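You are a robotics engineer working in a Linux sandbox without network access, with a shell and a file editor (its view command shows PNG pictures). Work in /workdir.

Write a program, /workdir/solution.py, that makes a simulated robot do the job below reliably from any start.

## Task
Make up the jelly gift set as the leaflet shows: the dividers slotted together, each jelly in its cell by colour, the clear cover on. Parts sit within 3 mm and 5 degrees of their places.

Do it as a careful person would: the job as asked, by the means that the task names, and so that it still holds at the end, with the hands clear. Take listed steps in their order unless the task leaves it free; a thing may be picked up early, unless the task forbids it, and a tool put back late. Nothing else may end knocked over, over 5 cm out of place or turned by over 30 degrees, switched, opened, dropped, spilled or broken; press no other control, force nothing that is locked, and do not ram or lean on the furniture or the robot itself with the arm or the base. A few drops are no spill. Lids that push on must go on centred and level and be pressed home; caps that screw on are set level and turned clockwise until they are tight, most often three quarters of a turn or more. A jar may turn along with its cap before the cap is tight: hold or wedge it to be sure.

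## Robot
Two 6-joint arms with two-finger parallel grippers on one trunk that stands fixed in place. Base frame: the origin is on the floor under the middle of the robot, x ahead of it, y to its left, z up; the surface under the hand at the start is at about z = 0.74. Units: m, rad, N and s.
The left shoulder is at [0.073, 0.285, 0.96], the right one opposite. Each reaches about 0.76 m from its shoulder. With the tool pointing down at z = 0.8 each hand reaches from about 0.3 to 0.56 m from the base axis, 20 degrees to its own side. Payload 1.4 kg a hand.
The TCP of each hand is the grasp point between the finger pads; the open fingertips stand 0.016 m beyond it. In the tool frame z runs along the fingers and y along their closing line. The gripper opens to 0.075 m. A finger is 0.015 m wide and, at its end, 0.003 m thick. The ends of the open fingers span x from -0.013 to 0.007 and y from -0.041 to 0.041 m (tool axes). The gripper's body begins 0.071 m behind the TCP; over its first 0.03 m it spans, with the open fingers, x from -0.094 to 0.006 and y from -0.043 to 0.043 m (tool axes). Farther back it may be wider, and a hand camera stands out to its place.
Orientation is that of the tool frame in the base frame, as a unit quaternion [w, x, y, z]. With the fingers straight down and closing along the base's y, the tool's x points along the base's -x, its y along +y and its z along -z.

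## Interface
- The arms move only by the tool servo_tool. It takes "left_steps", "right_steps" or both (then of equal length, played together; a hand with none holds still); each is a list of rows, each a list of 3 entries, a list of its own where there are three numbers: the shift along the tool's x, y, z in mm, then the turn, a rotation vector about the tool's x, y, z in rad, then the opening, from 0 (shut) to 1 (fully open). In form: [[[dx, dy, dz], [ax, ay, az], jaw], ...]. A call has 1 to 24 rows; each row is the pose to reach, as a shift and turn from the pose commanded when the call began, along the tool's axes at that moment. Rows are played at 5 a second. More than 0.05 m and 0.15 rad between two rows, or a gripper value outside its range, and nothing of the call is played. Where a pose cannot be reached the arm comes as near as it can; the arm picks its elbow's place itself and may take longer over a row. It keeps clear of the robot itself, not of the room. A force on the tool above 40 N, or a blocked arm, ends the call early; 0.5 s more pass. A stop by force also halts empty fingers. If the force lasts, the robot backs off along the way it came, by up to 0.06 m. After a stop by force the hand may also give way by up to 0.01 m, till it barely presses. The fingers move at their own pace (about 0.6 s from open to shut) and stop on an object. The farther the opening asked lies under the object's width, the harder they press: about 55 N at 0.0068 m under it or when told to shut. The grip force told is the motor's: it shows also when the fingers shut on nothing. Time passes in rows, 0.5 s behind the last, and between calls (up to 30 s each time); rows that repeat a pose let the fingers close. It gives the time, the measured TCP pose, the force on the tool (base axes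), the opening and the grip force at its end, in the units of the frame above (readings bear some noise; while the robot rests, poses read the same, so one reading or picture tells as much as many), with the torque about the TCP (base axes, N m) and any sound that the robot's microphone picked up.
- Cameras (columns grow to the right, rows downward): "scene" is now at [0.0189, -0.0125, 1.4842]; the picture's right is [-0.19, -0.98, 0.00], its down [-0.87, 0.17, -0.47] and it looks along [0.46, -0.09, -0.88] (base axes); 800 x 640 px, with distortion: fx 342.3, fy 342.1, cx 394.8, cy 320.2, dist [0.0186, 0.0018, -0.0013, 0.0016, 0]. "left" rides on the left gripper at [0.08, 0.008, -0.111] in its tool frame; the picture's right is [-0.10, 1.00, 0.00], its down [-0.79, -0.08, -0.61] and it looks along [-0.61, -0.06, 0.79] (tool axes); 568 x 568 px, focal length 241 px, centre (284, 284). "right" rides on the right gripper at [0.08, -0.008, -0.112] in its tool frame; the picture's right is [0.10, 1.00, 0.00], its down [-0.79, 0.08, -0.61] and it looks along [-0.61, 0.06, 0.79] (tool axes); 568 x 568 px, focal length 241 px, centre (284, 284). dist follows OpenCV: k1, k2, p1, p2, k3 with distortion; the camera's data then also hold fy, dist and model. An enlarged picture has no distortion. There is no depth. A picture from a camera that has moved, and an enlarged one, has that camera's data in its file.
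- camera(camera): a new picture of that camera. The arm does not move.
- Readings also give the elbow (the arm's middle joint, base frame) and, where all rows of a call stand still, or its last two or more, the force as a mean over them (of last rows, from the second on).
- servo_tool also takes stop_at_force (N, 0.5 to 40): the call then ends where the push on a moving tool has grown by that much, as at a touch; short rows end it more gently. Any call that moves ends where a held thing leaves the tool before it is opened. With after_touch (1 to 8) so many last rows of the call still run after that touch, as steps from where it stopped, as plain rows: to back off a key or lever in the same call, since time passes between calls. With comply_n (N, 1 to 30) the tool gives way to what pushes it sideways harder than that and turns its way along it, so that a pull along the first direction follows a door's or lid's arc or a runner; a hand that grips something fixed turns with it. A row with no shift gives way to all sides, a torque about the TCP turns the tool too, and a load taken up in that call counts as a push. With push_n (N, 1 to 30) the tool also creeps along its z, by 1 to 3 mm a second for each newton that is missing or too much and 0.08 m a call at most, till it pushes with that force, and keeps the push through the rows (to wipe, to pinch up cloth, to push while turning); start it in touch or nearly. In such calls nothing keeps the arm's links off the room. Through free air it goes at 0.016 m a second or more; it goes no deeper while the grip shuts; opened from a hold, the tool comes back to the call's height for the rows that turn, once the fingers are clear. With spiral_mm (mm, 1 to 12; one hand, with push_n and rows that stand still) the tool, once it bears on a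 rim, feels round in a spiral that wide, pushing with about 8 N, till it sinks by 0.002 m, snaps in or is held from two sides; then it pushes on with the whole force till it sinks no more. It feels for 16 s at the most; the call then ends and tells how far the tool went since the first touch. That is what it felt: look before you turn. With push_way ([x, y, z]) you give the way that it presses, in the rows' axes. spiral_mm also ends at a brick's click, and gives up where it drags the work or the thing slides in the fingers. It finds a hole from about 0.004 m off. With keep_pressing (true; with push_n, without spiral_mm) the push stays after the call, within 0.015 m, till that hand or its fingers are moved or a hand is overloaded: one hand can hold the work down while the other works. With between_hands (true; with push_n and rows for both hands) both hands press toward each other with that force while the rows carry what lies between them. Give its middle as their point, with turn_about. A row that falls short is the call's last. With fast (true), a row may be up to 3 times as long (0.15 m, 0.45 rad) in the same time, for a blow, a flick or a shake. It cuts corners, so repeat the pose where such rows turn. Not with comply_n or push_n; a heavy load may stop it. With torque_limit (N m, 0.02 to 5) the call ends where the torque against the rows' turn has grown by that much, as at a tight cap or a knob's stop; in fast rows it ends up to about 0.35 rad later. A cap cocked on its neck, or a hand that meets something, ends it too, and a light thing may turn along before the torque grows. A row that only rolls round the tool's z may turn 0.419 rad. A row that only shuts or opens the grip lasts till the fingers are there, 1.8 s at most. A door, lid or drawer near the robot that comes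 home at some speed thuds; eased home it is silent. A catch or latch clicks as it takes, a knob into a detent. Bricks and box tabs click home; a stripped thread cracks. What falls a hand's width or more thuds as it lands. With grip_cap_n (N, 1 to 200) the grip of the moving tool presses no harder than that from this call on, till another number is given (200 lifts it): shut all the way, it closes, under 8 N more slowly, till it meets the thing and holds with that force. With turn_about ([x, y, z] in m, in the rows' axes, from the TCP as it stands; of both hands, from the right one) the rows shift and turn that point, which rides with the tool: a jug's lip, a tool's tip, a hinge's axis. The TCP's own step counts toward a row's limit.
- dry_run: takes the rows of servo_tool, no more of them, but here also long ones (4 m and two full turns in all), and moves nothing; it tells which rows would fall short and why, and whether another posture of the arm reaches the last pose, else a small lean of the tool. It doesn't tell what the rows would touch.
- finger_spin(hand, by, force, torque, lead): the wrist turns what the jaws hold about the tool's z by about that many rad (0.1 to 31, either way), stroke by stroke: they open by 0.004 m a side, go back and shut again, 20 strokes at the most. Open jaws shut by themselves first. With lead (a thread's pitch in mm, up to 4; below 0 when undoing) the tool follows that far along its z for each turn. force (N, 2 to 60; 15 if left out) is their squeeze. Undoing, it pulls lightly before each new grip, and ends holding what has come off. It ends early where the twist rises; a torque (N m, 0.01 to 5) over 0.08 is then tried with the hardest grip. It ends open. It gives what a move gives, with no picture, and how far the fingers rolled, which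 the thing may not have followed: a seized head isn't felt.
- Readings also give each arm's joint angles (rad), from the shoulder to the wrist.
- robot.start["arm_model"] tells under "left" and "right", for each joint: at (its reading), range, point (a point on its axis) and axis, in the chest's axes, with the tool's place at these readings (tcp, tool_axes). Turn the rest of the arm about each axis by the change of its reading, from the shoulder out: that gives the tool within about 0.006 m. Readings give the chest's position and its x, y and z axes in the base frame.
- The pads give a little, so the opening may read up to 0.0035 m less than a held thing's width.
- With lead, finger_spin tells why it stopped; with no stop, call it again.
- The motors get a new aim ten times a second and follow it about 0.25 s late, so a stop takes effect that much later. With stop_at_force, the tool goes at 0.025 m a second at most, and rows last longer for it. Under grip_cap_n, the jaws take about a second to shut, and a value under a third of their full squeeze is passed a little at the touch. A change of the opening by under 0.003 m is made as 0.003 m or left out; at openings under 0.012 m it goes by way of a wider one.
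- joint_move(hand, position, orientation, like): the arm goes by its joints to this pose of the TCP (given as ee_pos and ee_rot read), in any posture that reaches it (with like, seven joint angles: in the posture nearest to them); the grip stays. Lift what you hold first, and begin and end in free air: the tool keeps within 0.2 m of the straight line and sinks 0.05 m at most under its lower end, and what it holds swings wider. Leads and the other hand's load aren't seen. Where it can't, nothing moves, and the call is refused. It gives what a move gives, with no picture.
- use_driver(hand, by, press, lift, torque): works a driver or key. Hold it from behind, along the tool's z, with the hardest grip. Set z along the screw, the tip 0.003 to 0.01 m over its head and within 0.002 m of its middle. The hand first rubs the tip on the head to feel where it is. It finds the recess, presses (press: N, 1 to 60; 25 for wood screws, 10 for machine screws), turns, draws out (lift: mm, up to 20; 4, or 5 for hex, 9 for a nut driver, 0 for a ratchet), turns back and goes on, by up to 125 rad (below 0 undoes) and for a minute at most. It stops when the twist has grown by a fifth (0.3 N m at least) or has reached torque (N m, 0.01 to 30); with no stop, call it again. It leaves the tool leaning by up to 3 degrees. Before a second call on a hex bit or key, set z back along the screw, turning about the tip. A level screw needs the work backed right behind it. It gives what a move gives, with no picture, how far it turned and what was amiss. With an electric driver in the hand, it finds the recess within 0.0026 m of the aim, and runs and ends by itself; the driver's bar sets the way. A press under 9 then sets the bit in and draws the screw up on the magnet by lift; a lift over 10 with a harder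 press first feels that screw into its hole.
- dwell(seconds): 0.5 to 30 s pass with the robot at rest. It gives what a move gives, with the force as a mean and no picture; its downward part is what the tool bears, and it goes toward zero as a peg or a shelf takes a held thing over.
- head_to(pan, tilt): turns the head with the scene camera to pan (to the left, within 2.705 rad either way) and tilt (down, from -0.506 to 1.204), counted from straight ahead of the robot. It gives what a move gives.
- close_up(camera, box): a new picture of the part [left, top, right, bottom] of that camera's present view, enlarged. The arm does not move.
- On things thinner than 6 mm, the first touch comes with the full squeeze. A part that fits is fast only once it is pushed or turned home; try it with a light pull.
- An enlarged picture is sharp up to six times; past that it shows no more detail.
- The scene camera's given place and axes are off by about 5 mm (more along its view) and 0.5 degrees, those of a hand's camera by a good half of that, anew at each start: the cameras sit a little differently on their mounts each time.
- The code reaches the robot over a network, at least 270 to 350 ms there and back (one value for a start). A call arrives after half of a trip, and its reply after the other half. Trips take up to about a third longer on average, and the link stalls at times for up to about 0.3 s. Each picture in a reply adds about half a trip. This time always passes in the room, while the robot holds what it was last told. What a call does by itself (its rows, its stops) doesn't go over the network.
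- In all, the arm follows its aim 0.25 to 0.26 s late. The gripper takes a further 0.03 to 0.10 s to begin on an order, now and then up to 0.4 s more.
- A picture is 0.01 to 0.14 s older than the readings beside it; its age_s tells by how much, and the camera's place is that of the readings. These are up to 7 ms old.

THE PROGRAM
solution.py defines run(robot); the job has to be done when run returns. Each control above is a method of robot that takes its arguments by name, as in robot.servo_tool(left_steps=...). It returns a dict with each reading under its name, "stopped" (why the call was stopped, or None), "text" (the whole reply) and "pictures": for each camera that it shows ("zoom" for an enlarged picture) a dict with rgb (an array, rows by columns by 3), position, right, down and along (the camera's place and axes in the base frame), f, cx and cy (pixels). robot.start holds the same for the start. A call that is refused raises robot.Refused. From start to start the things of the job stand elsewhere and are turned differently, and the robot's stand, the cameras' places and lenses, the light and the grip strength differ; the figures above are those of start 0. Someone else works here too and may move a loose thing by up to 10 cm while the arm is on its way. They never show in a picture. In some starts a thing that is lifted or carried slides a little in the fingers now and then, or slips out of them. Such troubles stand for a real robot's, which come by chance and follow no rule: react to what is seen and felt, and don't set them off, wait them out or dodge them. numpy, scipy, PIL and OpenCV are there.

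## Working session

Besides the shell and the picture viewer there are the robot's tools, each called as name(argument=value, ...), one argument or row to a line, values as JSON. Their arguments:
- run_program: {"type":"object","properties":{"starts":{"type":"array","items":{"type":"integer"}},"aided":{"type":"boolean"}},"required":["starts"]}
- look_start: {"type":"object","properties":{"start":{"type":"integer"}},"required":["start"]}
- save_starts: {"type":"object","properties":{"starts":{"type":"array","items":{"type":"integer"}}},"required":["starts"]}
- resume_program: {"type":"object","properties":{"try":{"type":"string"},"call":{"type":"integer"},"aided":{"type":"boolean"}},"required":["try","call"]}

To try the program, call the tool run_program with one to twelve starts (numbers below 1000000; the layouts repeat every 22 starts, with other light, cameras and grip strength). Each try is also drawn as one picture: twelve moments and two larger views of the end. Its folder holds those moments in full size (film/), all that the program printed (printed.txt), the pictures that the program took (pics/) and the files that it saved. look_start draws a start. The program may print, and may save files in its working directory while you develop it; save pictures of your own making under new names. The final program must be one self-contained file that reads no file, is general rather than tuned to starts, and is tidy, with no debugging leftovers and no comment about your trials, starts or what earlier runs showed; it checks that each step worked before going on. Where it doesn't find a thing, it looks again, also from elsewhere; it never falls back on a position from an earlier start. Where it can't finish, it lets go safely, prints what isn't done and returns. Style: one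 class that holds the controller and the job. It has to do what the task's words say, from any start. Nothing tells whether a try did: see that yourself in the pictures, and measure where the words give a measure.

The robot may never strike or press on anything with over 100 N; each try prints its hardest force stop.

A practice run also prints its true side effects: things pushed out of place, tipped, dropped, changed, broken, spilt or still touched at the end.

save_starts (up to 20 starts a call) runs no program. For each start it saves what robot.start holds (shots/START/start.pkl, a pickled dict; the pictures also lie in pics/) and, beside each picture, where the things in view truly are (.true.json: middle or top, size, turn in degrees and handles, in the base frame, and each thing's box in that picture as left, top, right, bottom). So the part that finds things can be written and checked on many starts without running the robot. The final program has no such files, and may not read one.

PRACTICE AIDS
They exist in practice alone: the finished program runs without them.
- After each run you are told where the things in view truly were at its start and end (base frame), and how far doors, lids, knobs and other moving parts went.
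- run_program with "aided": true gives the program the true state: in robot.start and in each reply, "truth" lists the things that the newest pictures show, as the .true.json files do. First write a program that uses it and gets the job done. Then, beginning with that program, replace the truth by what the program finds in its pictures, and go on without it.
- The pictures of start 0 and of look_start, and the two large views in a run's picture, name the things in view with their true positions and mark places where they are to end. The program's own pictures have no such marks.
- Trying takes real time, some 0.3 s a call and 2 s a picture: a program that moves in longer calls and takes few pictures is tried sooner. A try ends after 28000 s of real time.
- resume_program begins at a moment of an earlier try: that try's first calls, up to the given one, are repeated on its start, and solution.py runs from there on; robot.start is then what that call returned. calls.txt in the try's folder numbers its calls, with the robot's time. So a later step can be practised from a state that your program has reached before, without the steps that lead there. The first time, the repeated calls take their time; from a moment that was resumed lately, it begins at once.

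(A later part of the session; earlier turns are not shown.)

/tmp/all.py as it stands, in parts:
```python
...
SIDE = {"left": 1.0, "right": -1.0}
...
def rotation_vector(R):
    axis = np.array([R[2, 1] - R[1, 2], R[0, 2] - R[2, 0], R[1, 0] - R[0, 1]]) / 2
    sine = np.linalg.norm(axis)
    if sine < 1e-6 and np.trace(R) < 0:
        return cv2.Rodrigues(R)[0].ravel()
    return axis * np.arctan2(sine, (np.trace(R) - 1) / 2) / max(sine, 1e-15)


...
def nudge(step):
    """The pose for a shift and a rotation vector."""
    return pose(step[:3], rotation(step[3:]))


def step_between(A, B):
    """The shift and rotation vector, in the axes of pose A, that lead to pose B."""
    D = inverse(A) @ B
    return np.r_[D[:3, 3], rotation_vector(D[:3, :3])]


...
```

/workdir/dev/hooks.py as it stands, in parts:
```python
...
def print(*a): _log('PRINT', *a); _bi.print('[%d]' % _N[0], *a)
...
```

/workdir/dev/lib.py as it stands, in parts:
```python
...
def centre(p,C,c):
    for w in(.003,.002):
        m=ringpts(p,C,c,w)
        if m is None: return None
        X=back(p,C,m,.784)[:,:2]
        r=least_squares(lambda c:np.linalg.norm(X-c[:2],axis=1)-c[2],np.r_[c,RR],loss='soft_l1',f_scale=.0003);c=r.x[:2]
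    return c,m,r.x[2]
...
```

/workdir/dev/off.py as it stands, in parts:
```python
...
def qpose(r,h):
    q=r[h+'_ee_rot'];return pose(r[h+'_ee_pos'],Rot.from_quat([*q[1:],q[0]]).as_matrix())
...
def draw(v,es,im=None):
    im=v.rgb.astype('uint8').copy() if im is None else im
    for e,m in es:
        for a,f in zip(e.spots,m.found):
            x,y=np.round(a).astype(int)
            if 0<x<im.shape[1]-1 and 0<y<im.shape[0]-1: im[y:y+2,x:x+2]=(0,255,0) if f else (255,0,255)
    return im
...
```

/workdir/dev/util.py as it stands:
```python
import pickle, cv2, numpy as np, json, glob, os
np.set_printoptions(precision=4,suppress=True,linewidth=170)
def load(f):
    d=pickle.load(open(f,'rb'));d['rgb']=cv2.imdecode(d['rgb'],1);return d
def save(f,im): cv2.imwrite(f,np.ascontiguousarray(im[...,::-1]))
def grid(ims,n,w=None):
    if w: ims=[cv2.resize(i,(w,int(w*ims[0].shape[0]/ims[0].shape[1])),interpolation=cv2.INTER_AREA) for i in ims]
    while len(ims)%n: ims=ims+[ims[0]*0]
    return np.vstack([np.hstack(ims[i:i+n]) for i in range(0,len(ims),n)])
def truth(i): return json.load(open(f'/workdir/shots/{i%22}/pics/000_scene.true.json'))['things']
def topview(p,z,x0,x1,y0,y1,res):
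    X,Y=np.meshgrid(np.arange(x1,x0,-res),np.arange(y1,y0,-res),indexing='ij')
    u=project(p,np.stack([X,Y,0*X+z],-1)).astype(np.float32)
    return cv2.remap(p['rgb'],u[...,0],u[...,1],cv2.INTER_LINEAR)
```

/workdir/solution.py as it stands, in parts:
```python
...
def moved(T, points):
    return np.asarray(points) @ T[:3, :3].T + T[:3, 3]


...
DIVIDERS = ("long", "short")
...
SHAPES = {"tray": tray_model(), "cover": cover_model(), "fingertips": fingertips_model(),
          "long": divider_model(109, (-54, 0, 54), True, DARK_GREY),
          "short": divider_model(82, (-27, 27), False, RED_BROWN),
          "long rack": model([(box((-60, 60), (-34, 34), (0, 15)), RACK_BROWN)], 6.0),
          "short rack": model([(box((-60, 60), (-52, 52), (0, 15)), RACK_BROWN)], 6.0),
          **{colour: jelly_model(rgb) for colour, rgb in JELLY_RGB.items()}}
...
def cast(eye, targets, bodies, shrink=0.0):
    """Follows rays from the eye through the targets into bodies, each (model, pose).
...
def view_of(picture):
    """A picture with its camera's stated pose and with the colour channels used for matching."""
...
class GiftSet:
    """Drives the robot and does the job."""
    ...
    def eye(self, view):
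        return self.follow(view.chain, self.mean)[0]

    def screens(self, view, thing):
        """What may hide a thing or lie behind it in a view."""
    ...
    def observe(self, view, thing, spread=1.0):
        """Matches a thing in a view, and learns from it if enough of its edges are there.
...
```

```bash
cd /workdir && cut -c1-200 runs/012_start13/log.txt | sed -n '200,400p' | grep -v "see [lr] .*XXX" | awk 'NR%1==0' | head -120; ls runs/012_start13/pics | tail -70 | grep png | tr '\n' ' '; head -20 runs/012_start13/calls.txt | cut -c1-150
```

```text
161  254s    servo r 24 (183.7 -159.5 -200.8) F(-7 -5 -1) w2.0
162  255s    servo r 5 (8.3 -19.5 49.8) F(2 -0 1) w2.0
163  255s    see r tr83 co49 sh*70 sh'71 lo'71 lo'76 or21 gr10 re27
164  255s    see s tr72 co77 lo'69
164  255s   err h36 (2.6 3.5) inhand (1.3 -0.1 0.0)(0.1 1.4 0.0)
165  258s    servo r 1 (0.6 2.1 1.6) F(4 2 1) w2.0
166  258s    see r tr82 co42 sh*68 sh'70 lo'58 lo'80 or8 gr7 re18
166  258s   err h36 (1.5 3.9) inhand (1.6 -0.2 0.2)(0.2 1.9 0.0)
167  259s    servo r 1 (-2.4 0.8 -2.3) F(5 1 -1) w2.0
168  259s    see r tr81 co45 sh*53 sh'70 lo'62 lo'72 or9 gr11 re21
168  259s   err h36 (1.3 0.5) inhand (1.5 -0.2 0.3)(0.2 1.9 0.0)
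169  261s    servo r 2 (4.0 -0.1 2.7) F(2 0 -0) w2.0
170  261s    see r tr83 co56 sh*58 sh'71 lo'70 lo'74 or12 gr8 re14
170  261s   err h31 (1.1 1.6) inhand (1.5 -0.2 0.2)(0.2 1.8 0.0)
171  263s    servo r 1 (0.9 -0.9 1.1) F(-0 -0 0) w2.0
172  263s    see r tr80 co52 sh*62 sh'69 lo'73 lo'76 or8 gr8 re18
172  263s   err h31 (1.4 1.4) inhand (1.5 -0.2 0.2)(0.2 1.7 0.0)
173  264s    servo r 1 (0.8 -1.3 0.6) F(-3 -3 1) w2.0
174  264s    see r tr78 co56 sh*51 sh'71 lo'73 lo'81 or10 gr7 re16
174  264s   err h31 (0.7 0.3) inhand (1.4 -0.1 0.2)(0.2 1.7 -0.0)
175  266s    servo r 1 (-0.5 -0.4 0.2) F(2 2 -1) w2.0
176  266s    see r tr77 co61 sh*81 sh'69 lo'77 lo'80 or7 gr10 re22
176  266s   err h31 (1.7 2.1) inhand (1.4 -0.2 0.2)(0.2 1.7 -0.0)
177  268s    servo r 1 (-2.2 0.6 -0.5) F(-3 -2 0) w2.0
178  270s    servo r 7 (24.4 0.5 24.6) F(-1 -0 2) w2.0
179  271s    servo r 1 (0.0 0.0 0.0) F(-1 -0 1) w14.0
180  272s    servo r 3 (-26.6 -1.2 -30.0) F(1 0 -2) w14.0
181  272s    see r tr79 co57 sh'33 sh'70 lo'56 lo'82 or20 gr7 re18
182  272s    see s tr73 lo'74
182  272s PRINT the short is not where it was put
183  275s    servo r 3 (-26.4 -1.5 -30.2) F(-4 -4 -1) w14.0
184  281s    servo r 24 (80.5 -593.2 -207.9) F(1 -3 1) w14.0
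185  282s    servo r 2 (34.2 -30.4 -5.8) F(2 -3 1) w14.0
187  282s SURVEY missing []
187  282s WAY short right cost 1.6 tilt 35 from (386 172 776) to (585 -120 746) 
188  289s    servo r 24 (269.5 562.3 118.3) F(4 1 1) w17.2
189  292s    servo r 10 (-116.1 172.7 120.7) F(-6 -6 0) w17.2
190  292s    see r co81 sh r87 sh67
191  296s    servo r 4 (27.9 1.1 38.8) F(2 1 0) w17.2
192  296s    see r co89 sh r94 sh55
193  297s    servo r 1 (-0.6 -0.3 -1.4) F(-3 -3 -0) w17.2
194  298s    servo r 1 (0.0 0.0 0.0) F(-1 0 1) w2.0
195  300s    servo r 3 (-22.8 -1.0 -32.9) F(-5 -5 -1) w2.0
196  305s    servo r 24 (233.2 -99.8 -203.7) F(4 1 -1) w2.0
197  307s    servo r 5 (6.7 -24.3 43.3) F(-6 -3 -0) w2.0
198  307s    see r tr86 sh'62 sh*61 sh'75 lo'71 lo'53 or23 gr25 re63
199  307s    see s tr63 sh'48 lo'73
199  307s   err h36 (3.6 7.0) inhand (-0.2 -0.1 -2.2)(0.1 0.2 0.0)
200  309s    servo r 1 (4.8 -2.8 4.8) F(1 0 1) w2.0
201  309s    see r tr78 sh'64 sh*55 sh'76 lo'68 lo'70 or25 gr11 ye21 re54
201  309s   err h36 (0.8 1.6) inhand (-0.3 -0.1 -2.6)(0.1 -0.0 0.0)
202  311s    servo r 2 (3.0 0.0 5.7) F(-3 -1 2) w2.0
203  311s    see r tr80 sh'70 sh*61 sh'75 lo'65 lo'61 or24 gr16 re45
203  311s   err h31 (1.5 0.5) inhand (-0.3 -0.2 -2.8)(0.2 -0.0 0.1)
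204  313s    servo r 1 (0.7 0.8 -0.9) F(3 1 -0) w2.0
205  313s    see r tr76 sh'69 sh*73 sh'74 lo'62 lo'57 or26 gr7 re37
205  313s   err h31 (2.4 1.7) inhand (-0.4 -0.3 -3.2)(0.2 -0.2 0.1)
206  315s    servo r 1 (-1.2 1.9 -1.1) F(-2 -1 -1) w2.0
207  315s    see r tr79 sh'67 sh*60 sh'72 lo'64 lo'62 or24 gr16 re45
207  315s   err h31 (1.4 1.3) inhand (-0.5 -0.3 -3.5)(0.2 -0.3 0.1)
208  316s    servo r 1 (1.2 0.4 -0.1) F(-6 -3 2) w2.0
209  316s    see r tr79 sh'65 sh*61 sh'73 lo'66 lo'63 or25 gr16 re43
209  316s   err h31 (0.4 0.3) inhand (-0.5 -0.3 -3.7)(0.2 -0.4 0.1)
210  319s    servo r 7 (17.7 0.9 26.2) F(-2 -1 11) w2.0
211  320s    servo r 1 (0.0 0.0 0.0) F(-2 -1 1) w14.0
212  322s    servo r 3 (-22.7 -1.0 -33.1) F(-5 -3 -0) w14.0
213  322s    see r tr42 sh'59 sh'23 sh'65 lo'10 lo'58 or23 gr15 re56
214  322s    see s tr57 sh'32 sh'46 lo'86
214  322s PRINT the short is not where it was put
215  324s    servo r 3 (-22.4 -1.1 -33.3) F(1 0 -1) w14.0
216  330s    servo r 23 (137.9 -547.7 -239.7) F(1 -3 1) w14.0
218  330s SURVEY missing ['short']
218  330s PRINT no way
220  330s SURVEY missing ['short']
222  330s SURVEY missing ['short']
222  330s END co 91.61(-255.0 -102.3 -6.1)0.1 sh 0.41(0.6 -0.3 1.0)0.6 sh 0.32(0.8 -0.0 0.4)0.5 lo 0.28(-0.6 0.5 0.4)0.3 lo 0.58(-0.7 1.4 -0.7)1.2 or 89.22(267.3 -12.7 -5.6)0.1 or 131.39(282.3 275.1 -
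175_left.png 176_zoom.png 180_zoom.png 181_zoom.png 184_right.png 187_right.png 192_right.png 193_zoom.png 196_right.png 198_right.png 200_right.png 202_right.png 204_right.png 206_right.png 212_right.png 213_zoom.png 217_zoom.png 218_zoom.png 222_right.png 224_right.png 231_right.png 232_zoom.png 234_right.png 236_right.png 238_right.png 240_right.png 242_right.png 247_right.png 248_zoom.png 251_zoom.png 252_zoom.png 253_zoom.png 254_zoom.png 255_zoom.png 256_zoom.png 1 5.0 s servo_tool
2 8.4 s servo_tool
3 8.7 s close_up
4 9.2 s close_up
5 23.1 s servo_tool
6 23.4 s camera
7 24.1 s close_up
8 27.2 s servo_tool
9 27.5 s camera
10 28.1 s close_up
11 33.3 s servo_tool
12 33.6 s camera
13 34.2 s close_up
14 38.7 s servo_tool
15 39.0 s camera
16 39.6 s close_up
17 44.8 s servo_tool
18 45.1 s camera
19 48.0 s servo_tool
20 48.2 s camera
```

```bash
cd /workdir && rm -f v/a.png && python3 -c "
import cv2,numpy as np
exec(open('dev/util.py').read())
d='runs/012_start13/pics/'
ims=[cv2.imread(d+f)[...,::-1] for f in ['231_right.png','242_right.png','247_right.png','232_zoom.png','248_zoom.png','255_zoom.png']]
print([i.shape for i in ims])
ims=[cv2.resize(i,(640,640)) for i in ims]
save('v/a.png',grid(ims,3))
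"
```

```text
[(568, 568, 3), (568, 568, 3), (568, 568, 3), (640, 800, 3), (640, 800, 3), (640, 800, 3)]
```

View /workdir/v/a.png

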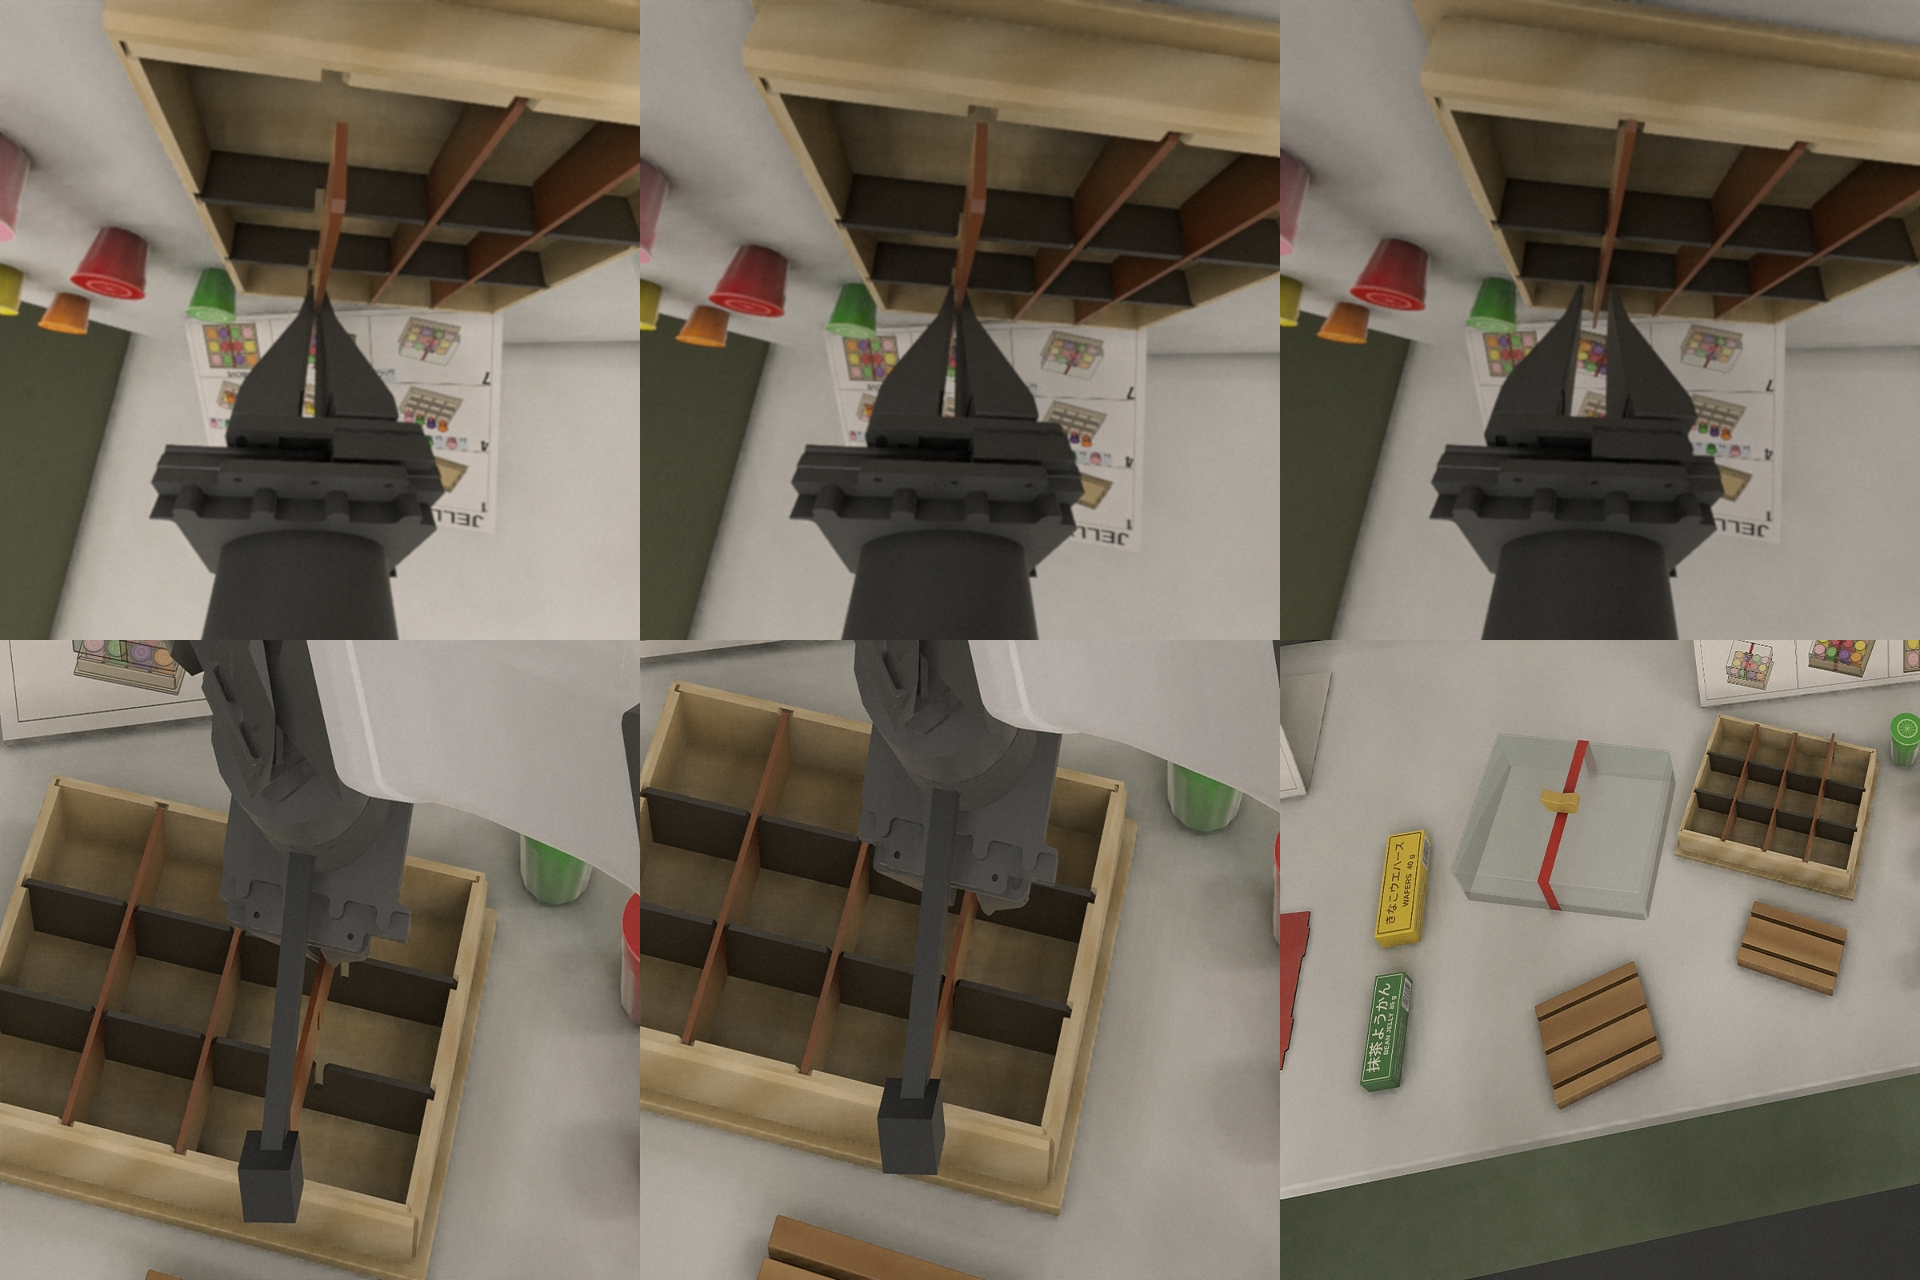

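```bash
cd /workdir && python3 -c "
import pickle
R=pickle.load(open('runs/012_start13/rec.pkl','rb'))
print(len(R))
for k in (0,203,209,213):
    n,kw,r=R[k]; print(k,n,[x for x in r.keys()][:30]); t=r.get('truth')
    if k==209 or k==213:
        print(type(t)); 
        for x in (t if isinstance(t,list) else t.items()): print('  ',str(x)[:420])
"; cat runs/012_start13/pics/242_right.json; cat runs/012_start13/calls.txt | sed -n 205,215p
```

```text
223
0 start ['stopped', 'text', 'time', 'left_ee_pos', 'left_ee_rot', 'left_contact_force', 'left_torque', 'left_width', 'left_grip_force', 'left_joint angles', 'left_elbow', 'right_ee_pos', 'right_ee_rot', 'right_contact_force', 'right_torque', 'right_width', 'right_grip_force', 'right_joint angles', 'right_elbow', 'chest position', 'chest axes', 'head pan, tilt', 'truth', 'pictures', 'arm_model']
203 camera ['stopped', 'text', 'taken', 'truth', 'pictures']
209 camera ['stopped', 'text', 'taken', 'truth', 'pictures']
<class 'list'>
   {'name': 'wooden gift tray', 'centre': [0.604, -0.073, 0.757], 'size': [0.239, 0.185, 0.034], 'yaw': 67.0, 'tilt': 0, 'foot_top_z': [0.74, 0.774]}
   {'name': 'long divider', 'centre': [0.579, -0.062, 0.76], 'size': [0.218, 0.003, 0.028], 'yaw': -113.0, 'tilt': 0, 'foot_top_z': [0.746, 0.774]}
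   {'name': 'long divider', 'centre': [0.629, -0.084, 0.76], 'size': [0.218, 0.003, 0.028], 'yaw': -113.0, 'tilt': 0, 'foot_top_z': [0.746, 0.774]}
   {'name': 'short divider', 'centre': [0.604, -0.073, 0.76], 'size': [0.164, 0.003, 0.028], 'yaw': 157.0, 'tilt': 0, 'foot_top_z': [0.746, 0.774]}
   {'name': 'short divider', 'centre': [0.584, -0.123, 0.789], 'size': [0.164, 0.003, 0.028], 'yaw': 157.0, 'tilt': 1, 'foot_top_z': [0.774, 0.804]}
   {'name': 'short divider', 'centre': [0.625, -0.023, 0.76], 'size': [0.164, 0.003, 0.028], 'yaw': -24.0, 'tilt': 0, 'foot_top_z': [0.746, 0.774]}
   {'name': 'orange jelly', 'centre': [0.414, -0.366, 0.762], 'size': [0.045, 0.045, 0.044], 'yaw': -73.0, 'tilt': 0, 'foot_top_z': [0.74, 0.784]}
   {'name': 'purple jelly', 'centre': [0.386, -0.236, 0.762], 'size': [0.045, 0.045, 0.044], 'yaw': -89.0, 'tilt': 0, 'foot_top_z': [0.74, 0.784]}
   {'name': 'green jelly', 'centre': [0.66, -0.254, 0.762], 'size': [0.045, 0.045, 0.044], 'yaw': 4.0, 'tilt': 0, 'foot_top_z': [0.74, 0.784]}
   {'name': 'pink jelly', 'centre': [0.344, -0.385, 0.762], 'size': [0.045, 0.045, 0.044], 'yaw': 169.0, 'tilt': 0, 'foot_top_z': [0.74, 0.784]}
   {'name': 'yellow jelly', 'centre': [0.595, -0.476, 0.762], 'size': [0.045, 0.045, 0.044], 'yaw': 64.0, 'tilt': 0, 'foot_top_z': [0.74, 0.784]}
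   {'name': 'red jelly', 'centre': [0.588, -0.288, 0.762], 'size': [0.045, 0.045, 0.044], 'yaw': -101.0, 'tilt': 0, 'foot_top_z': [0.74, 0.784]}
   {'name': 'red jelly', 'centre': [0.42, -0.468, 0.762], 'size': [0.045, 0.045, 0.044], 'yaw': -28.0, 'tilt': 0, 'foot_top_z': [0.74, 0.784]}
   {'name': 'yellow jelly', 'centre': [0.511, -0.503, 0.762], 'size': [0.045, 0.045, 0.044], 'yaw': -103.0, 'tilt': 0, 'foot_top_z': [0.74, 0.784]}
   {'name': 'pink jelly', 'centre': [0.503, -0.276, 0.762], 'size': [0.045, 0.045, 0.044], 'yaw': -98.0, 'tilt': 0, 'foot_top_z': [0.74, 0.784]}
   {'name': 'green jelly', 'centre': [0.44, -0.549, 0.762], 'size': [0.045, 0.045, 0.044], 'yaw': 168.0, 'tilt': 0, 'foot_top_z': [0.74, 0.784]}
213 camera ['stopped', 'text', 'taken', 'truth', 'pictures']
<class 'list'>
   {'name': 'wooden gift tray', 'centre': [0.613, -0.072, 0.757], 'size': [0.239, 0.185, 0.034], 'yaw': 67.0, 'tilt': 0, 'foot_top_z': [0.74, 0.774]}
   {'name': 'long divider', 'centre': [0.588, -0.061, 0.76], 'size': [0.218, 0.003, 0.028], 'yaw': -113.0, 'tilt': 0, 'foot_top_z': [0.746, 0.774]}
   {'name': 'long divider', 'centre': [0.638, -0.083, 0.76], 'size': [0.218, 0.003, 0.028], 'yaw': -113.0, 'tilt': 0, 'foot_top_z': [0.746, 0.774]}
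   {'name': 'short divider', 'centre': [0.613, -0.072, 0.76], 'size': [0.164, 0.003, 0.028], 'yaw': 157.0, 'tilt': 0, 'foot_top_z': [0.746, 0.774]}
   {'name': 'short divider', 'centre': [0.591, -0.121, 0.77], 'size': [0.164, 0.003, 0.028], 'yaw': 157.0, 'tilt': 5, 'foot_top_z': [0.748, 0.791]}
   {'name': 'short divider', 'centre': [0.634, -0.022, 0.76], 'size': [0.164, 0.003, 0.028], 'yaw': -24.0, 'tilt': 0, 'foot_top_z': [0.746, 0.774]}
   {'name': 'orange jelly', 'centre': [0.414, -0.366, 0.762], 'size': [0.045, 0.045, 0.044], 'yaw': -73.0, 'tilt': 0, 'foot_top_z': [0.74, 0.784]}
   {'name': 'purple jelly', 'centre': [0.386, -0.236, 0.762], 'size': [0.045, 0.045, 0.044], 'yaw': -89.0, 'tilt': 0, 'foot_top_z': [0.74, 0.784]}
   {'name': 'green jelly', 'centre': [0.66, -0.254, 0.762], 'size': [0.045, 0.045, 0.044], 'yaw': 4.0, 'tilt': 0, 'foot_top_z': [0.74, 0.784]}
   {'name': 'pink jelly', 'centre': [0.344, -0.385, 0.762], 'size': [0.045, 0.045, 0.044], 'yaw': 169.0, 'tilt': 0, 'foot_top_z': [0.74, 0.784]}
   {'name': 'yellow jelly', 'centre': [0.595, -0.476, 0.762], 'size': [0.045, 0.045, 0.044], 'yaw': 64.0, 'tilt': 0, 'foot_top_z': [0.74, 0.784]}
   {'name': 'red jelly', 'centre': [0.588, -0.288, 0.762], 'size': [0.045, 0.045, 0.044], 'yaw': -101.0, 'tilt': 0, 'foot_top_z': [0.74, 0.784]}
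   {'name': 'red jelly', 'centre': [0.42, -0.468, 0.762], 'size': [0.045, 0.045, 0.044], 'yaw': -28.0, 'tilt': 0, 'foot_top_z': [0.74, 0.784]}
   {'name': 'yellow jelly', 'centre': [0.511, -0.503, 0.762], 'size': [0.045, 0.045, 0.044], 'yaw': -103.0, 'tilt': 0, 'foot_top_z': [0.74, 0.784]}
   {'name': 'pink jelly', 'centre': [0.503, -0.276, 0.762], 'size': [0.045, 0.045, 0.044], 'yaw': -98.0, 'tilt': 0, 'foot_top_z': [0.74, 0.784]}
   {'name': 'green jelly', 'centre': [0.44, -0.549, 0.762], 'size': [0.045, 0.045, 0.044], 'yaw': 168.0, 'tilt': 0, 'foot_top_z': [0.74, 0.784]}
{"position": [0.4586, -0.082, 0.8505], "right": [0.2753, 0.9578, -0.0833], "down": [0.3318, -0.0133, 0.9432], "along": [0.9023, -0.2873, -0.3215], "f": 240.6, "cx": 284.0, "cy": 284.0, "age_s": 0.051}205 313.2 s camera
206 314.6 s servo_tool
207 314.9 s camera
208 316.2 s servo_tool
209 316.5 s camera
210 319.0 s servo_tool
211 320.2 s servo_tool
212 321.6 s servo_tool
213 321.9 s camera
214 322.6 s close_up
215 324.3 s servo_tool
```

```bash
cd /workdir && cat > dev/r4.py <<'E'
exec(open('/workdir/dev/off.py').read())
R=pickle.load(open(sys.argv[1]+'/rec.pkl','rb'));h=sys.argv[2]
for k in range(int(sys.argv[3]),int(sys.argv[4])):
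    n,kw,r=R[k]
    if n=='servo_tool':
        T=qpose(r,h);print(k,(T[:3,3]*1e3).round(1),np.degrees(rotation_vector(T[:3,:3]@qpose(R[int(sys.argv[3])][2],h)[:3,:3].T)).round(2),r[h+'_contact_force'],r[h+'_torque'],np.round(r[h+'_joint angles'],3))
    elif 'truth' in r: print('   ',k,[(np.round(np.array(t['centre'])*1e3).astype(int).tolist(),t['yaw'],t['tilt']) for t in r['truth'] if 'tray' in t['name'] or ('divider' in t['name'] and t['centre'][2]>.763)])
E
python3 dev/r4.py runs/012_start13 right 197 215; python3 dev/r4.py runs/012_start13 right 162 183
```

```text
197 [ 582.2 -119.9  813.8] [0. 0. 0.] [-6.2, -2.9, -0.3] [-0.01, -0.01, 0.03] [0.414 0.969 0.    1.114 0.616 2.002 0.668]
    198 [([604, -73, 757], 67.0, 0), ([585, -121, 802], 157.0, 0)]
    199 [([604, -73, 757], 67.0, 0), ([585, -121, 802], 157.0, 0)]
200 [ 579.8 -122.5  808.1] [ 0.06  0.35 -0.36] [0.6, 0.0, 0.9] [-0.03, 0.03, -0.02] [0.41  0.969 0.    1.134 0.604 2.    0.672]
    201 [([604, -73, 757], 67.0, 0), ([583, -122, 796], 157.0, 0)]
202 [ 581.2 -124.   801.3] [ 0.44  0.24 -0.5 ] [-2.9, -1.2, 2.0] [-0.01, 0.01, -0.02] [0.405 0.976 0.    1.148 0.578 1.993 0.672]
    203 [([604, -73, 757], 67.0, 0), ([584, -124, 790], 157.0, 0)]
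204 [ 579.6 -123.2  800.3] [ 0.43  0.39 -0.38] [3.4, 1.3, -0.3] [0.02, 0.01, -0.01] [0.407 0.974 0.    1.154 0.576 1.995 0.672]
    205 [([604, -73, 757], 67.0, 0), ([583, -124, 788], 157.0, 0)]
206 [ 580.9 -121.6  801.8] [ 0.47  0.17 -0.22] [-2.4, -1.0, -0.7] [-0.01, 0.01, 0.04] [0.408 0.977 0.    1.143 0.581 1.995 0.672]
    207 [([604, -73, 757], 67.0, 0), ([584, -124, 790], 157.0, 0)]
208 [ 581.  -121.   800.7] [0.5  0.9  0.09] [-6.0, -2.9, 1.5] [-0.03, -0.06, 0.01] [0.407 0.988 0.    1.122 0.599 1.986 0.668]
    209 [([604, -73, 757], 67.0, 0), ([584, -123, 789], 157.0, 1)]
210 [ 587.1 -120.7  779.1] [ 0.45 -0.93 -0.03] [-2.2, -0.7, 11.3] [0.03, 0.15, -0.02] [0.408 1.026 0.    1.15  0.506 2.    0.665]
211 [ 581.9 -120.6  769.1] [ 0.67  0.24 -0.05] [-1.7, -1.0, 0.6] [-0.02, 0.02, 0.04] [0.408 1.035 0.    1.168 0.497 1.99  0.67 ]
212 [ 580.9 -121.9  806.7] [ 0.74  0.6  -0.06] [-4.8, -3.0, -0.1] [0.0, -0.03, 0.01] [0.405 0.974 0.    1.126 0.606 1.984 0.67 ]
    213 [([613, -72, 757], 67.0, 0), ([591, -121, 770], 157.0, 5)]
    214 [([613, -72, 757], 67.0, 0), ([591, -121, 770], 157.0, 5)]
162 [595.5 -72.  812. ] [0. 0. 0.] [1.7, -0.2, 1.4] [0.01, 0.02, 0.02] [0.503 1.1   0.    0.894 0.679 2.096 0.735]
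    163 [([601, -73, 757], 67.0, 0), ([600, -74, 798], 157.0, 0)]
    164 [([601, -73, 757], 67.0, 0), ([600, -74, 798], 157.0, 0)]
165 [596.8 -70.9 808.1] [-0.87 -1.31  0.05] [3.9, 2.2, 0.6] [0.0, 0.07, 0.02] [0.51  1.1   0.    0.92  0.639 2.119 0.73 ]
    166 [([601, -73, 757], 67.0, 0), ([601, -74, 794], 157.0, 1)]
167 [598.4 -70.3 811.1] [-0.93 -1.55  0.4 ] [4.8, 1.3, -0.7] [0.0, 0.0, 0.0] [0.51  1.094 0.    0.92  0.634 2.119 0.721]
    168 [([601, -73, 757], 67.0, 0), ([603, -73, 797], 157.0, 2)]
169 [598.1 -69.3 807.9] [-0.54 -1.89  0.2 ] [2.0, 0.4, -0.3] [-0.03, 0.02, 0.03] [0.51  1.093 0.    0.935 0.614 2.119 0.728]
    170 [([601, -73, 757], 67.0, 0), ([602, -72, 794], 157.0, 2)]
171 [598.2 -70.7 806.2] [-0.64 -1.83  0.18] [-0.5, -0.5, 0.4] [-0.02, 0.05, -0.05] [0.508 1.094 0.    0.939 0.613 2.119 0.726]
    172 [([601, -73, 757], 67.0, 0), ([602, -72, 793], 157.0, 2)]
173 [597.1 -70.8 805.4] [-1.   -1.18  0.11] [-3.3, -3.0, 0.9] [0.0, -0.06, 0.04] [0.51  1.101 0.    0.927 0.628 2.119 0.726]
    174 [([601, -73, 757], 67.0, 0), ([601, -72, 792], 157.0, 2)]
175 [596.7 -72.4 804.4] [-1.   -1.18  0.11] [2.5, 1.8, -0.7] [0.02, -0.02, -0.01] [0.508 1.1   0.    0.934 0.625 2.119 0.726]
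    176 [([601, -73, 757], 67.0, 0), ([600, -73, 790], 157.0, 2)]
177 [600.  -72.  808.9] [-0.57 -1.89 -0.05] [-3.0, -1.6, 0.4] [-0.01, 0.0, -0.02] [0.504 1.094 0.    0.93  0.618 2.119 0.726]
178 [600.1 -72.4 775.8] [-0.6  -1.99  0.31] [-1.0, -0.3, 2.1] [0.06, 0.15, -0.04] [0.504 1.141 0.    0.976 0.524 2.117 0.719]
179 [599.4 -72.3 775. ] [-0.65 -1.87  0.16] [-0.7, -0.2, 1.4] [-0.03, 0.01, -0.02] [0.504 1.141 0.    0.976 0.525 2.117 0.721]
180 [598.7 -72.5 812.7] [-0.85 -1.57  0.19] [0.7, 0.5, -2.3] [0.0, -0.03, 0.02] [0.504 1.091 0.    0.92  0.639 2.117 0.721]
    181 [([604, -73, 757], 67.0, 0)]
    182 [([604, -73, 757], 67.0, 0)]
```

```bash
cd /workdir && cat > dev/r5.py <<'E'
exec(open('/workdir/dev/off.py').read())
from scipy.optimize import least_squares
for d in sys.argv[1:]:
  R=pickle.load(open(d+'/rec.pkl','rb'))
  for h in SIDE:
    seq=[(kw[h+'_steps'],qpose(r,h),k) for k,(n,kw,r) in enumerate(R) if n=='servo_tool' and h+'_steps' in kw]
    if len(seq)<8: continue
    S=qpose(R[0][2],h)
    def run(C,g=0,gr=None):
        E=[]
        for rows,T,k in seq:
            st=np.r_[np.array(rows[-1][0])/1e3,rows[-1][1]]
            C=C@nudge(st);e=step_between(C,T);E.append(np.r_[C[:3,:3]@e[:3],C[:3,:3]@e[3:]])
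            C=C@nudge(e*np.r_[[g]*3,[g if gr is None else gr]*3])
        return np.array(E)
    W=np.array([1e3]*3+[150]*3)
    s=least_squares(lambda x:(run(S@nudge(x))*W).ravel(),np.zeros(6),loss='soft_l1')
    E=run(S@nudge(s.x));big=np.array([len(r)>4 for r,_,_ in seq])
    print(d,h,len(seq),'init',(s.x*1e3).round(1),'mean',(E.mean(0)*1e3).round(1))
    f=lambda E:(np.sqrt((np.clip(E,-.004,.004)[:,:3]**2).mean(0))*1e3).round(2).tolist()+(np.sqrt((E[:,3:]**2).mean(0))*57.3).round(2).tolist()
    print('  fit  ',f(E),'big',f(E[big]))
    for g,gr in((0,0),(.1,.1),(.2,.1),(.3,.1),(.3,.3),(.5,.2),(1,1)): E=run(S,g,gr);print('  ',g,gr,f(E),'big',f(E[big]))
E
python3 dev/r5.py runs/012_start13 runs/012_start0
```

```text
runs/012_start13 left 25 init [-0.4  0.1 -0.2  0.2  3.  -0.3] mean [ 0.   0.   0.1 -0.3 -1.   0.8]
  fit   [1.12, 0.72, 1.25, 0.17, 0.22, 0.14] big [1.63, 0.64, 1.53, 0.25, 0.3, 0.16]
   0 0 [1.17, 0.75, 1.43, 0.17, 0.24, 0.15] big [1.73, 0.72, 1.56, 0.25, 0.36, 0.16]
   0.1 0.1 [1.26, 0.74, 1.35, 0.18, 0.23, 0.14] big [1.89, 0.71, 1.63, 0.26, 0.34, 0.16]
   0.2 0.1 [1.29, 0.74, 1.37, 0.18, 0.23, 0.14] big [1.9, 0.72, 1.64, 0.26, 0.34, 0.16]
   0.3 0.1 [1.31, 0.75, 1.39, 0.18, 0.23, 0.14] big [1.92, 0.75, 1.65, 0.26, 0.34, 0.16]
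   0.3 0.3 [1.36, 0.75, 1.44, 0.19, 0.23, 0.14] big [2.04, 0.74, 1.76, 0.28, 0.33, 0.18]
   0.5 0.2 [1.41, 0.76, 1.47, 0.19, 0.22, 0.14] big [2.08, 0.78, 1.74, 0.27, 0.33, 0.17]
   1 1 [1.64, 0.88, 1.71, 0.25, 0.28, 0.18] big [2.39, 0.92, 1.85, 0.34, 0.37, 0.26]
runs/012_start13 right 98 init [-0.2 -0.2 -0.4  1.3 -0.5 -1. ] mean [ 0.  -0.   0.  -1.3 -0.1 -0.5]
  fit   [1.14, 0.86, 1.49, 0.18, 0.26, 0.16] big [1.49, 0.9, 1.58, 0.18, 0.36, 0.2]
   0 0 [1.16, 0.88, 1.46, 0.22, 0.26, 0.16] big [1.48, 0.95, 1.49, 0.22, 0.37, 0.2]
   0.1 0.1 [1.19, 0.88, 1.64, 0.16, 0.26, 0.16] big [1.61, 0.94, 1.85, 0.17, 0.38, 0.2]
   0.2 0.1 [1.2, 0.86, 1.66, 0.16, 0.26, 0.16] big [1.66, 0.93, 1.84, 0.17, 0.38, 0.2]
   0.3 0.1 [1.21, 0.85, 1.68, 0.16, 0.26, 0.16] big [1.68, 0.95, 1.82, 0.17, 0.38, 0.2]
   0.3 0.3 [1.26, 0.88, 1.7, 0.15, 0.26, 0.16] big [1.77, 1.02, 1.87, 0.17, 0.38, 0.2]
   0.5 0.2 [1.25, 0.87, 1.7, 0.16, 0.26, 0.16] big [1.73, 1.08, 1.84, 0.17, 0.38, 0.2]
   1 1 [1.39, 1.02, 1.82, 0.14, 0.29, 0.17] big [1.85, 1.45, 2.14, 0.16, 0.38, 0.23]
runs/012_start0 left 33 init [ 0.3  0.3 -0.3  0.2 -0.1  0.7] mean [ 0.   0.  -0.1  0.5  0.1  0.7]
  fit   [0.61, 0.87, 0.95, 0.15, 0.15, 0.19] big [0.6, 0.94, 0.79, 0.18, 0.14, 0.23]
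   0 0 [0.66, 0.91, 0.96, 0.15, 0.15, 0.18] big [0.64, 1.02, 0.91, 0.18, 0.14, 0.23]
   0.1 0.1 [0.63, 0.89, 1.01, 0.15, 0.16, 0.19] big [0.64, 0.96, 0.94, 0.18, 0.14, 0.24]
   0.2 0.1 [0.6, 0.91, 1.05, 0.15, 0.16, 0.19] big [0.63, 1.0, 0.97, 0.18, 0.14, 0.24]
   0.3 0.1 [0.59, 0.92, 1.09, 0.15, 0.16, 0.19] big [0.64, 1.02, 1.01, 0.18, 0.14, 0.24]
   0.3 0.3 [0.61, 0.9, 1.13, 0.15, 0.16, 0.19] big [0.67, 0.97, 1.09, 0.19, 0.17, 0.26]
   0.5 0.2 [0.59, 0.92, 1.19, 0.15, 0.16, 0.19] big [0.66, 1.04, 1.15, 0.18, 0.15, 0.25]
   1 1 [0.82, 1.02, 1.35, 0.18, 0.19, 0.22] big [1.03, 1.23, 1.47, 0.2, 0.24, 0.28]
runs/012_start0 right 36 init [-0.5 -0.3 -0.2 -0.4  0.5 -1.8] mean [-0.   0.  -0.  -1.1  1.  -1.3]
  fit   [0.62, 0.56, 0.89, 0.16, 0.18, 0.21] big [0.57, 0.52, 0.8, 0.17, 0.18, 0.3]
   0 0 [0.79, 0.61, 0.9, 0.15, 0.19, 0.2] big [0.85, 0.66, 0.79, 0.16, 0.18, 0.27]
   0.1 0.1 [0.7, 0.6, 0.97, 0.15, 0.18, 0.19] big [0.75, 0.66, 0.93, 0.16, 0.2, 0.27]
   0.2 0.1 [0.69, 0.62, 1.0, 0.15, 0.18, 0.19] big [0.73, 0.71, 0.93, 0.16, 0.2, 0.27]
   0.3 0.1 [0.69, 0.63, 1.02, 0.15, 0.18, 0.19] big [0.72, 0.77, 0.92, 0.16, 0.2, 0.27]
   0.3 0.3 [0.74, 0.65, 1.02, 0.16, 0.18, 0.19] big [0.8, 0.79, 0.94, 0.17, 0.22, 0.28]
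   0.5 0.2 [0.73, 0.68, 1.07, 0.15, 0.17, 0.19] big [0.75, 0.88, 0.88, 0.17, 0.21, 0.27]
   1 1 [0.85, 0.9, 1.36, 0.17, 0.2, 0.21] big [0.87, 1.29, 1.26, 0.2, 0.24, 0.3]
```

```bash
cd /workdir && cat > dev/replay.py <<'E'
# deterministic replay of a run with its own solution.py; pickles a snapshot of the job before each picture's study
import sys,pickle,glob,os,cv2,copy,numpy as np
d=os.path.abspath(sys.argv[1]);R=pickle.load(open(d+'/rec.pkl','rb'))
files=[f for f in sorted(glob.glob(d+'/pics/*.png')) if not os.path.basename(f).startswith('000')]
class Replay:
    Refused=KeyError
    def __init__(s):
        s.k=0;s.f=0;s.start=R[0][2]
        for c,p in s.start['pictures'].items(): p['rgb']=cv2.imread(f'{d}/pics/000_{c}.png')[...,::-1]
    def __getattr__(s,name):
        def call(**kw):
            s.k+=1;n,kw0,r=R[s.k];assert n==name,(s.k,n,name);r=copy.deepcopy(r)
            for c,p in r['pictures'].items():
                assert files[s.f].endswith(c+'.png');p['rgb']=cv2.imread(files[s.f])[...,::-1];s.file=files[s.f];s.f+=1
            s.last=r;return r
        return call
exec(compile(open(d+'/solution.py').read(),'solution.py','exec'))
rob=Replay();SN={}
_st=GiftSet.study
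def st(self,view):
    _st(self,view)
    robot,head,ground=self.robot,self.head,self.ground;self.robot=self.head=self.ground=None
    v=copy.copy(view);v.rgb=v.channels=None
    shapes=[t.shape for t in self.roster]
    for t in self.roster: t.shape=None
    SN[rob.k]=pickle.dumps((self.__dict__,v,rob.file,rob.last.get('truth')))
    for t,s in zip(self.roster,shapes): t.shape=s
    self.robot,self.head,self.ground=robot,head,ground
GiftSet.study=st
os.chdir('/tmp');run(rob);pickle.dump(SN,open('/tmp/snap_'+os.path.basename(d)+'.pkl','wb'))
E
cat >> dev/off.py <<'E'
_SN={}
def snap(run,k=None):
    if run not in _SN: _SN[run]=pickle.load(open('/tmp/snap_'+run+'.pkl','rb'))
    if k is None: return sorted(_SN[run])
    D,v,f,tr=pickle.loads(_SN[run][k]);job=GiftSet.__new__(GiftSet);job.__dict__=D
    for t in job.roster: t.shape=SHAPES[t.kind]
    w=view_of(dict(rgb=cv2.imread(f)[...,::-1],right=v.stated[:3,0],down=v.stated[:3,1],along=v.stated[:3,2],position=v.stated[:3,3],f=v.f,cx=v.centre[0],cy=v.centre[1]))
    w.arm,w.chain=v.arm,v.chain;return job,w,tr
def render(job,v,step=2):
    C=job.eye(v);u,w=np.meshgrid(np.arange(0,v.size[0],step),np.arange(0,v.size[1],step))
    P=moved(C,np.stack([(u-v.centre[0])/v.f,(w-v.centre[1])/v.f,0*u+1],-1).reshape(-1,3));B=job.screens(v,Record(kind=''))
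    out=[cast(C[:3,3],P[i:i+8000],B) for i in range(0,len(P),8000)]
    return np.concatenate([o[0] for o in out]).reshape(u.shape),np.concatenate([o[1] for o in out]).reshape(*u.shape,3),P.reshape(*u.shape,3)
E
time python3 dev/replay.py runs/012_start13 | cut -c1-200; time python3 dev/replay.py runs/012_start0 | cut -c1-200
cat > dev/v1.py <<'E'
exec(open('/workdir/dev/off.py').read())
ims=[]
for a in sys.argv[1:]:
    run,k=a.split(':');job,v,tr=snap(run,int(k));es=[]
    for t in job.things:
        if t.kind in DIVIDERS and t.parent is not None:
            s=job.observe(v,t)
            if s is not None: es.append(LAST[0]);print(k,t.kind,round(s,2))
    d,c,P=render(job,v)
    ims+=[cv2.resize(draw(v,es),(568,568)),cv2.resize(np.nan_to_num(c).clip(0,255).astype('uint8'),(568,568))]
save('v/a.png',np.vstack([np.hstack(ims[0::2]),np.hstack(ims[1::2])]))
E
rm -f v/a.png; python3 dev/v1.py 012_start13:181 012_start13:163 012_start13:199
```

```text
[149] the short is not where it was put
[182] the short is not where it was put
[214] the short is not where it was put
[218] no way
calls 222, 330 s, cpu 42 s; found 20; misfits co91.61 sh0.41 sh0.32 lo0.28 lo0.58 or89.22 or131.39 pu94.08 pu77.10 gr160.00 gr45.34 pi119.82 pi55.70 ye121.09 ye109.81 re137.78 re63.97
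[90] the held short or the tray is not where it should be
[106] the held short or the tray is not where it should be
[121] the held short or the tray is not where it should be
[126] no way
calls 130, 224 s, cpu 35 s; found 18; misfits co96.73 lo0.12 lo0.10 or84.02 or117.33 pu87.41 pu59.21 gr148.82 gr46.60 pi117.43 pi54.67 ye94.90 ye91.69 re136.98 re56.00
181 short 0.35
181 short 0.72
181 long 0.57
181 long 0.87
163 short 0.7
163 short 0.71
163 long 0.72
163 long 0.74
199 short 0.5
199 long 0.74
real	0m32.873s
user	0m42.084s
sys	0m0.728s

real	0m29.937s
user	0m34.950s
sys	0m0.763s
```

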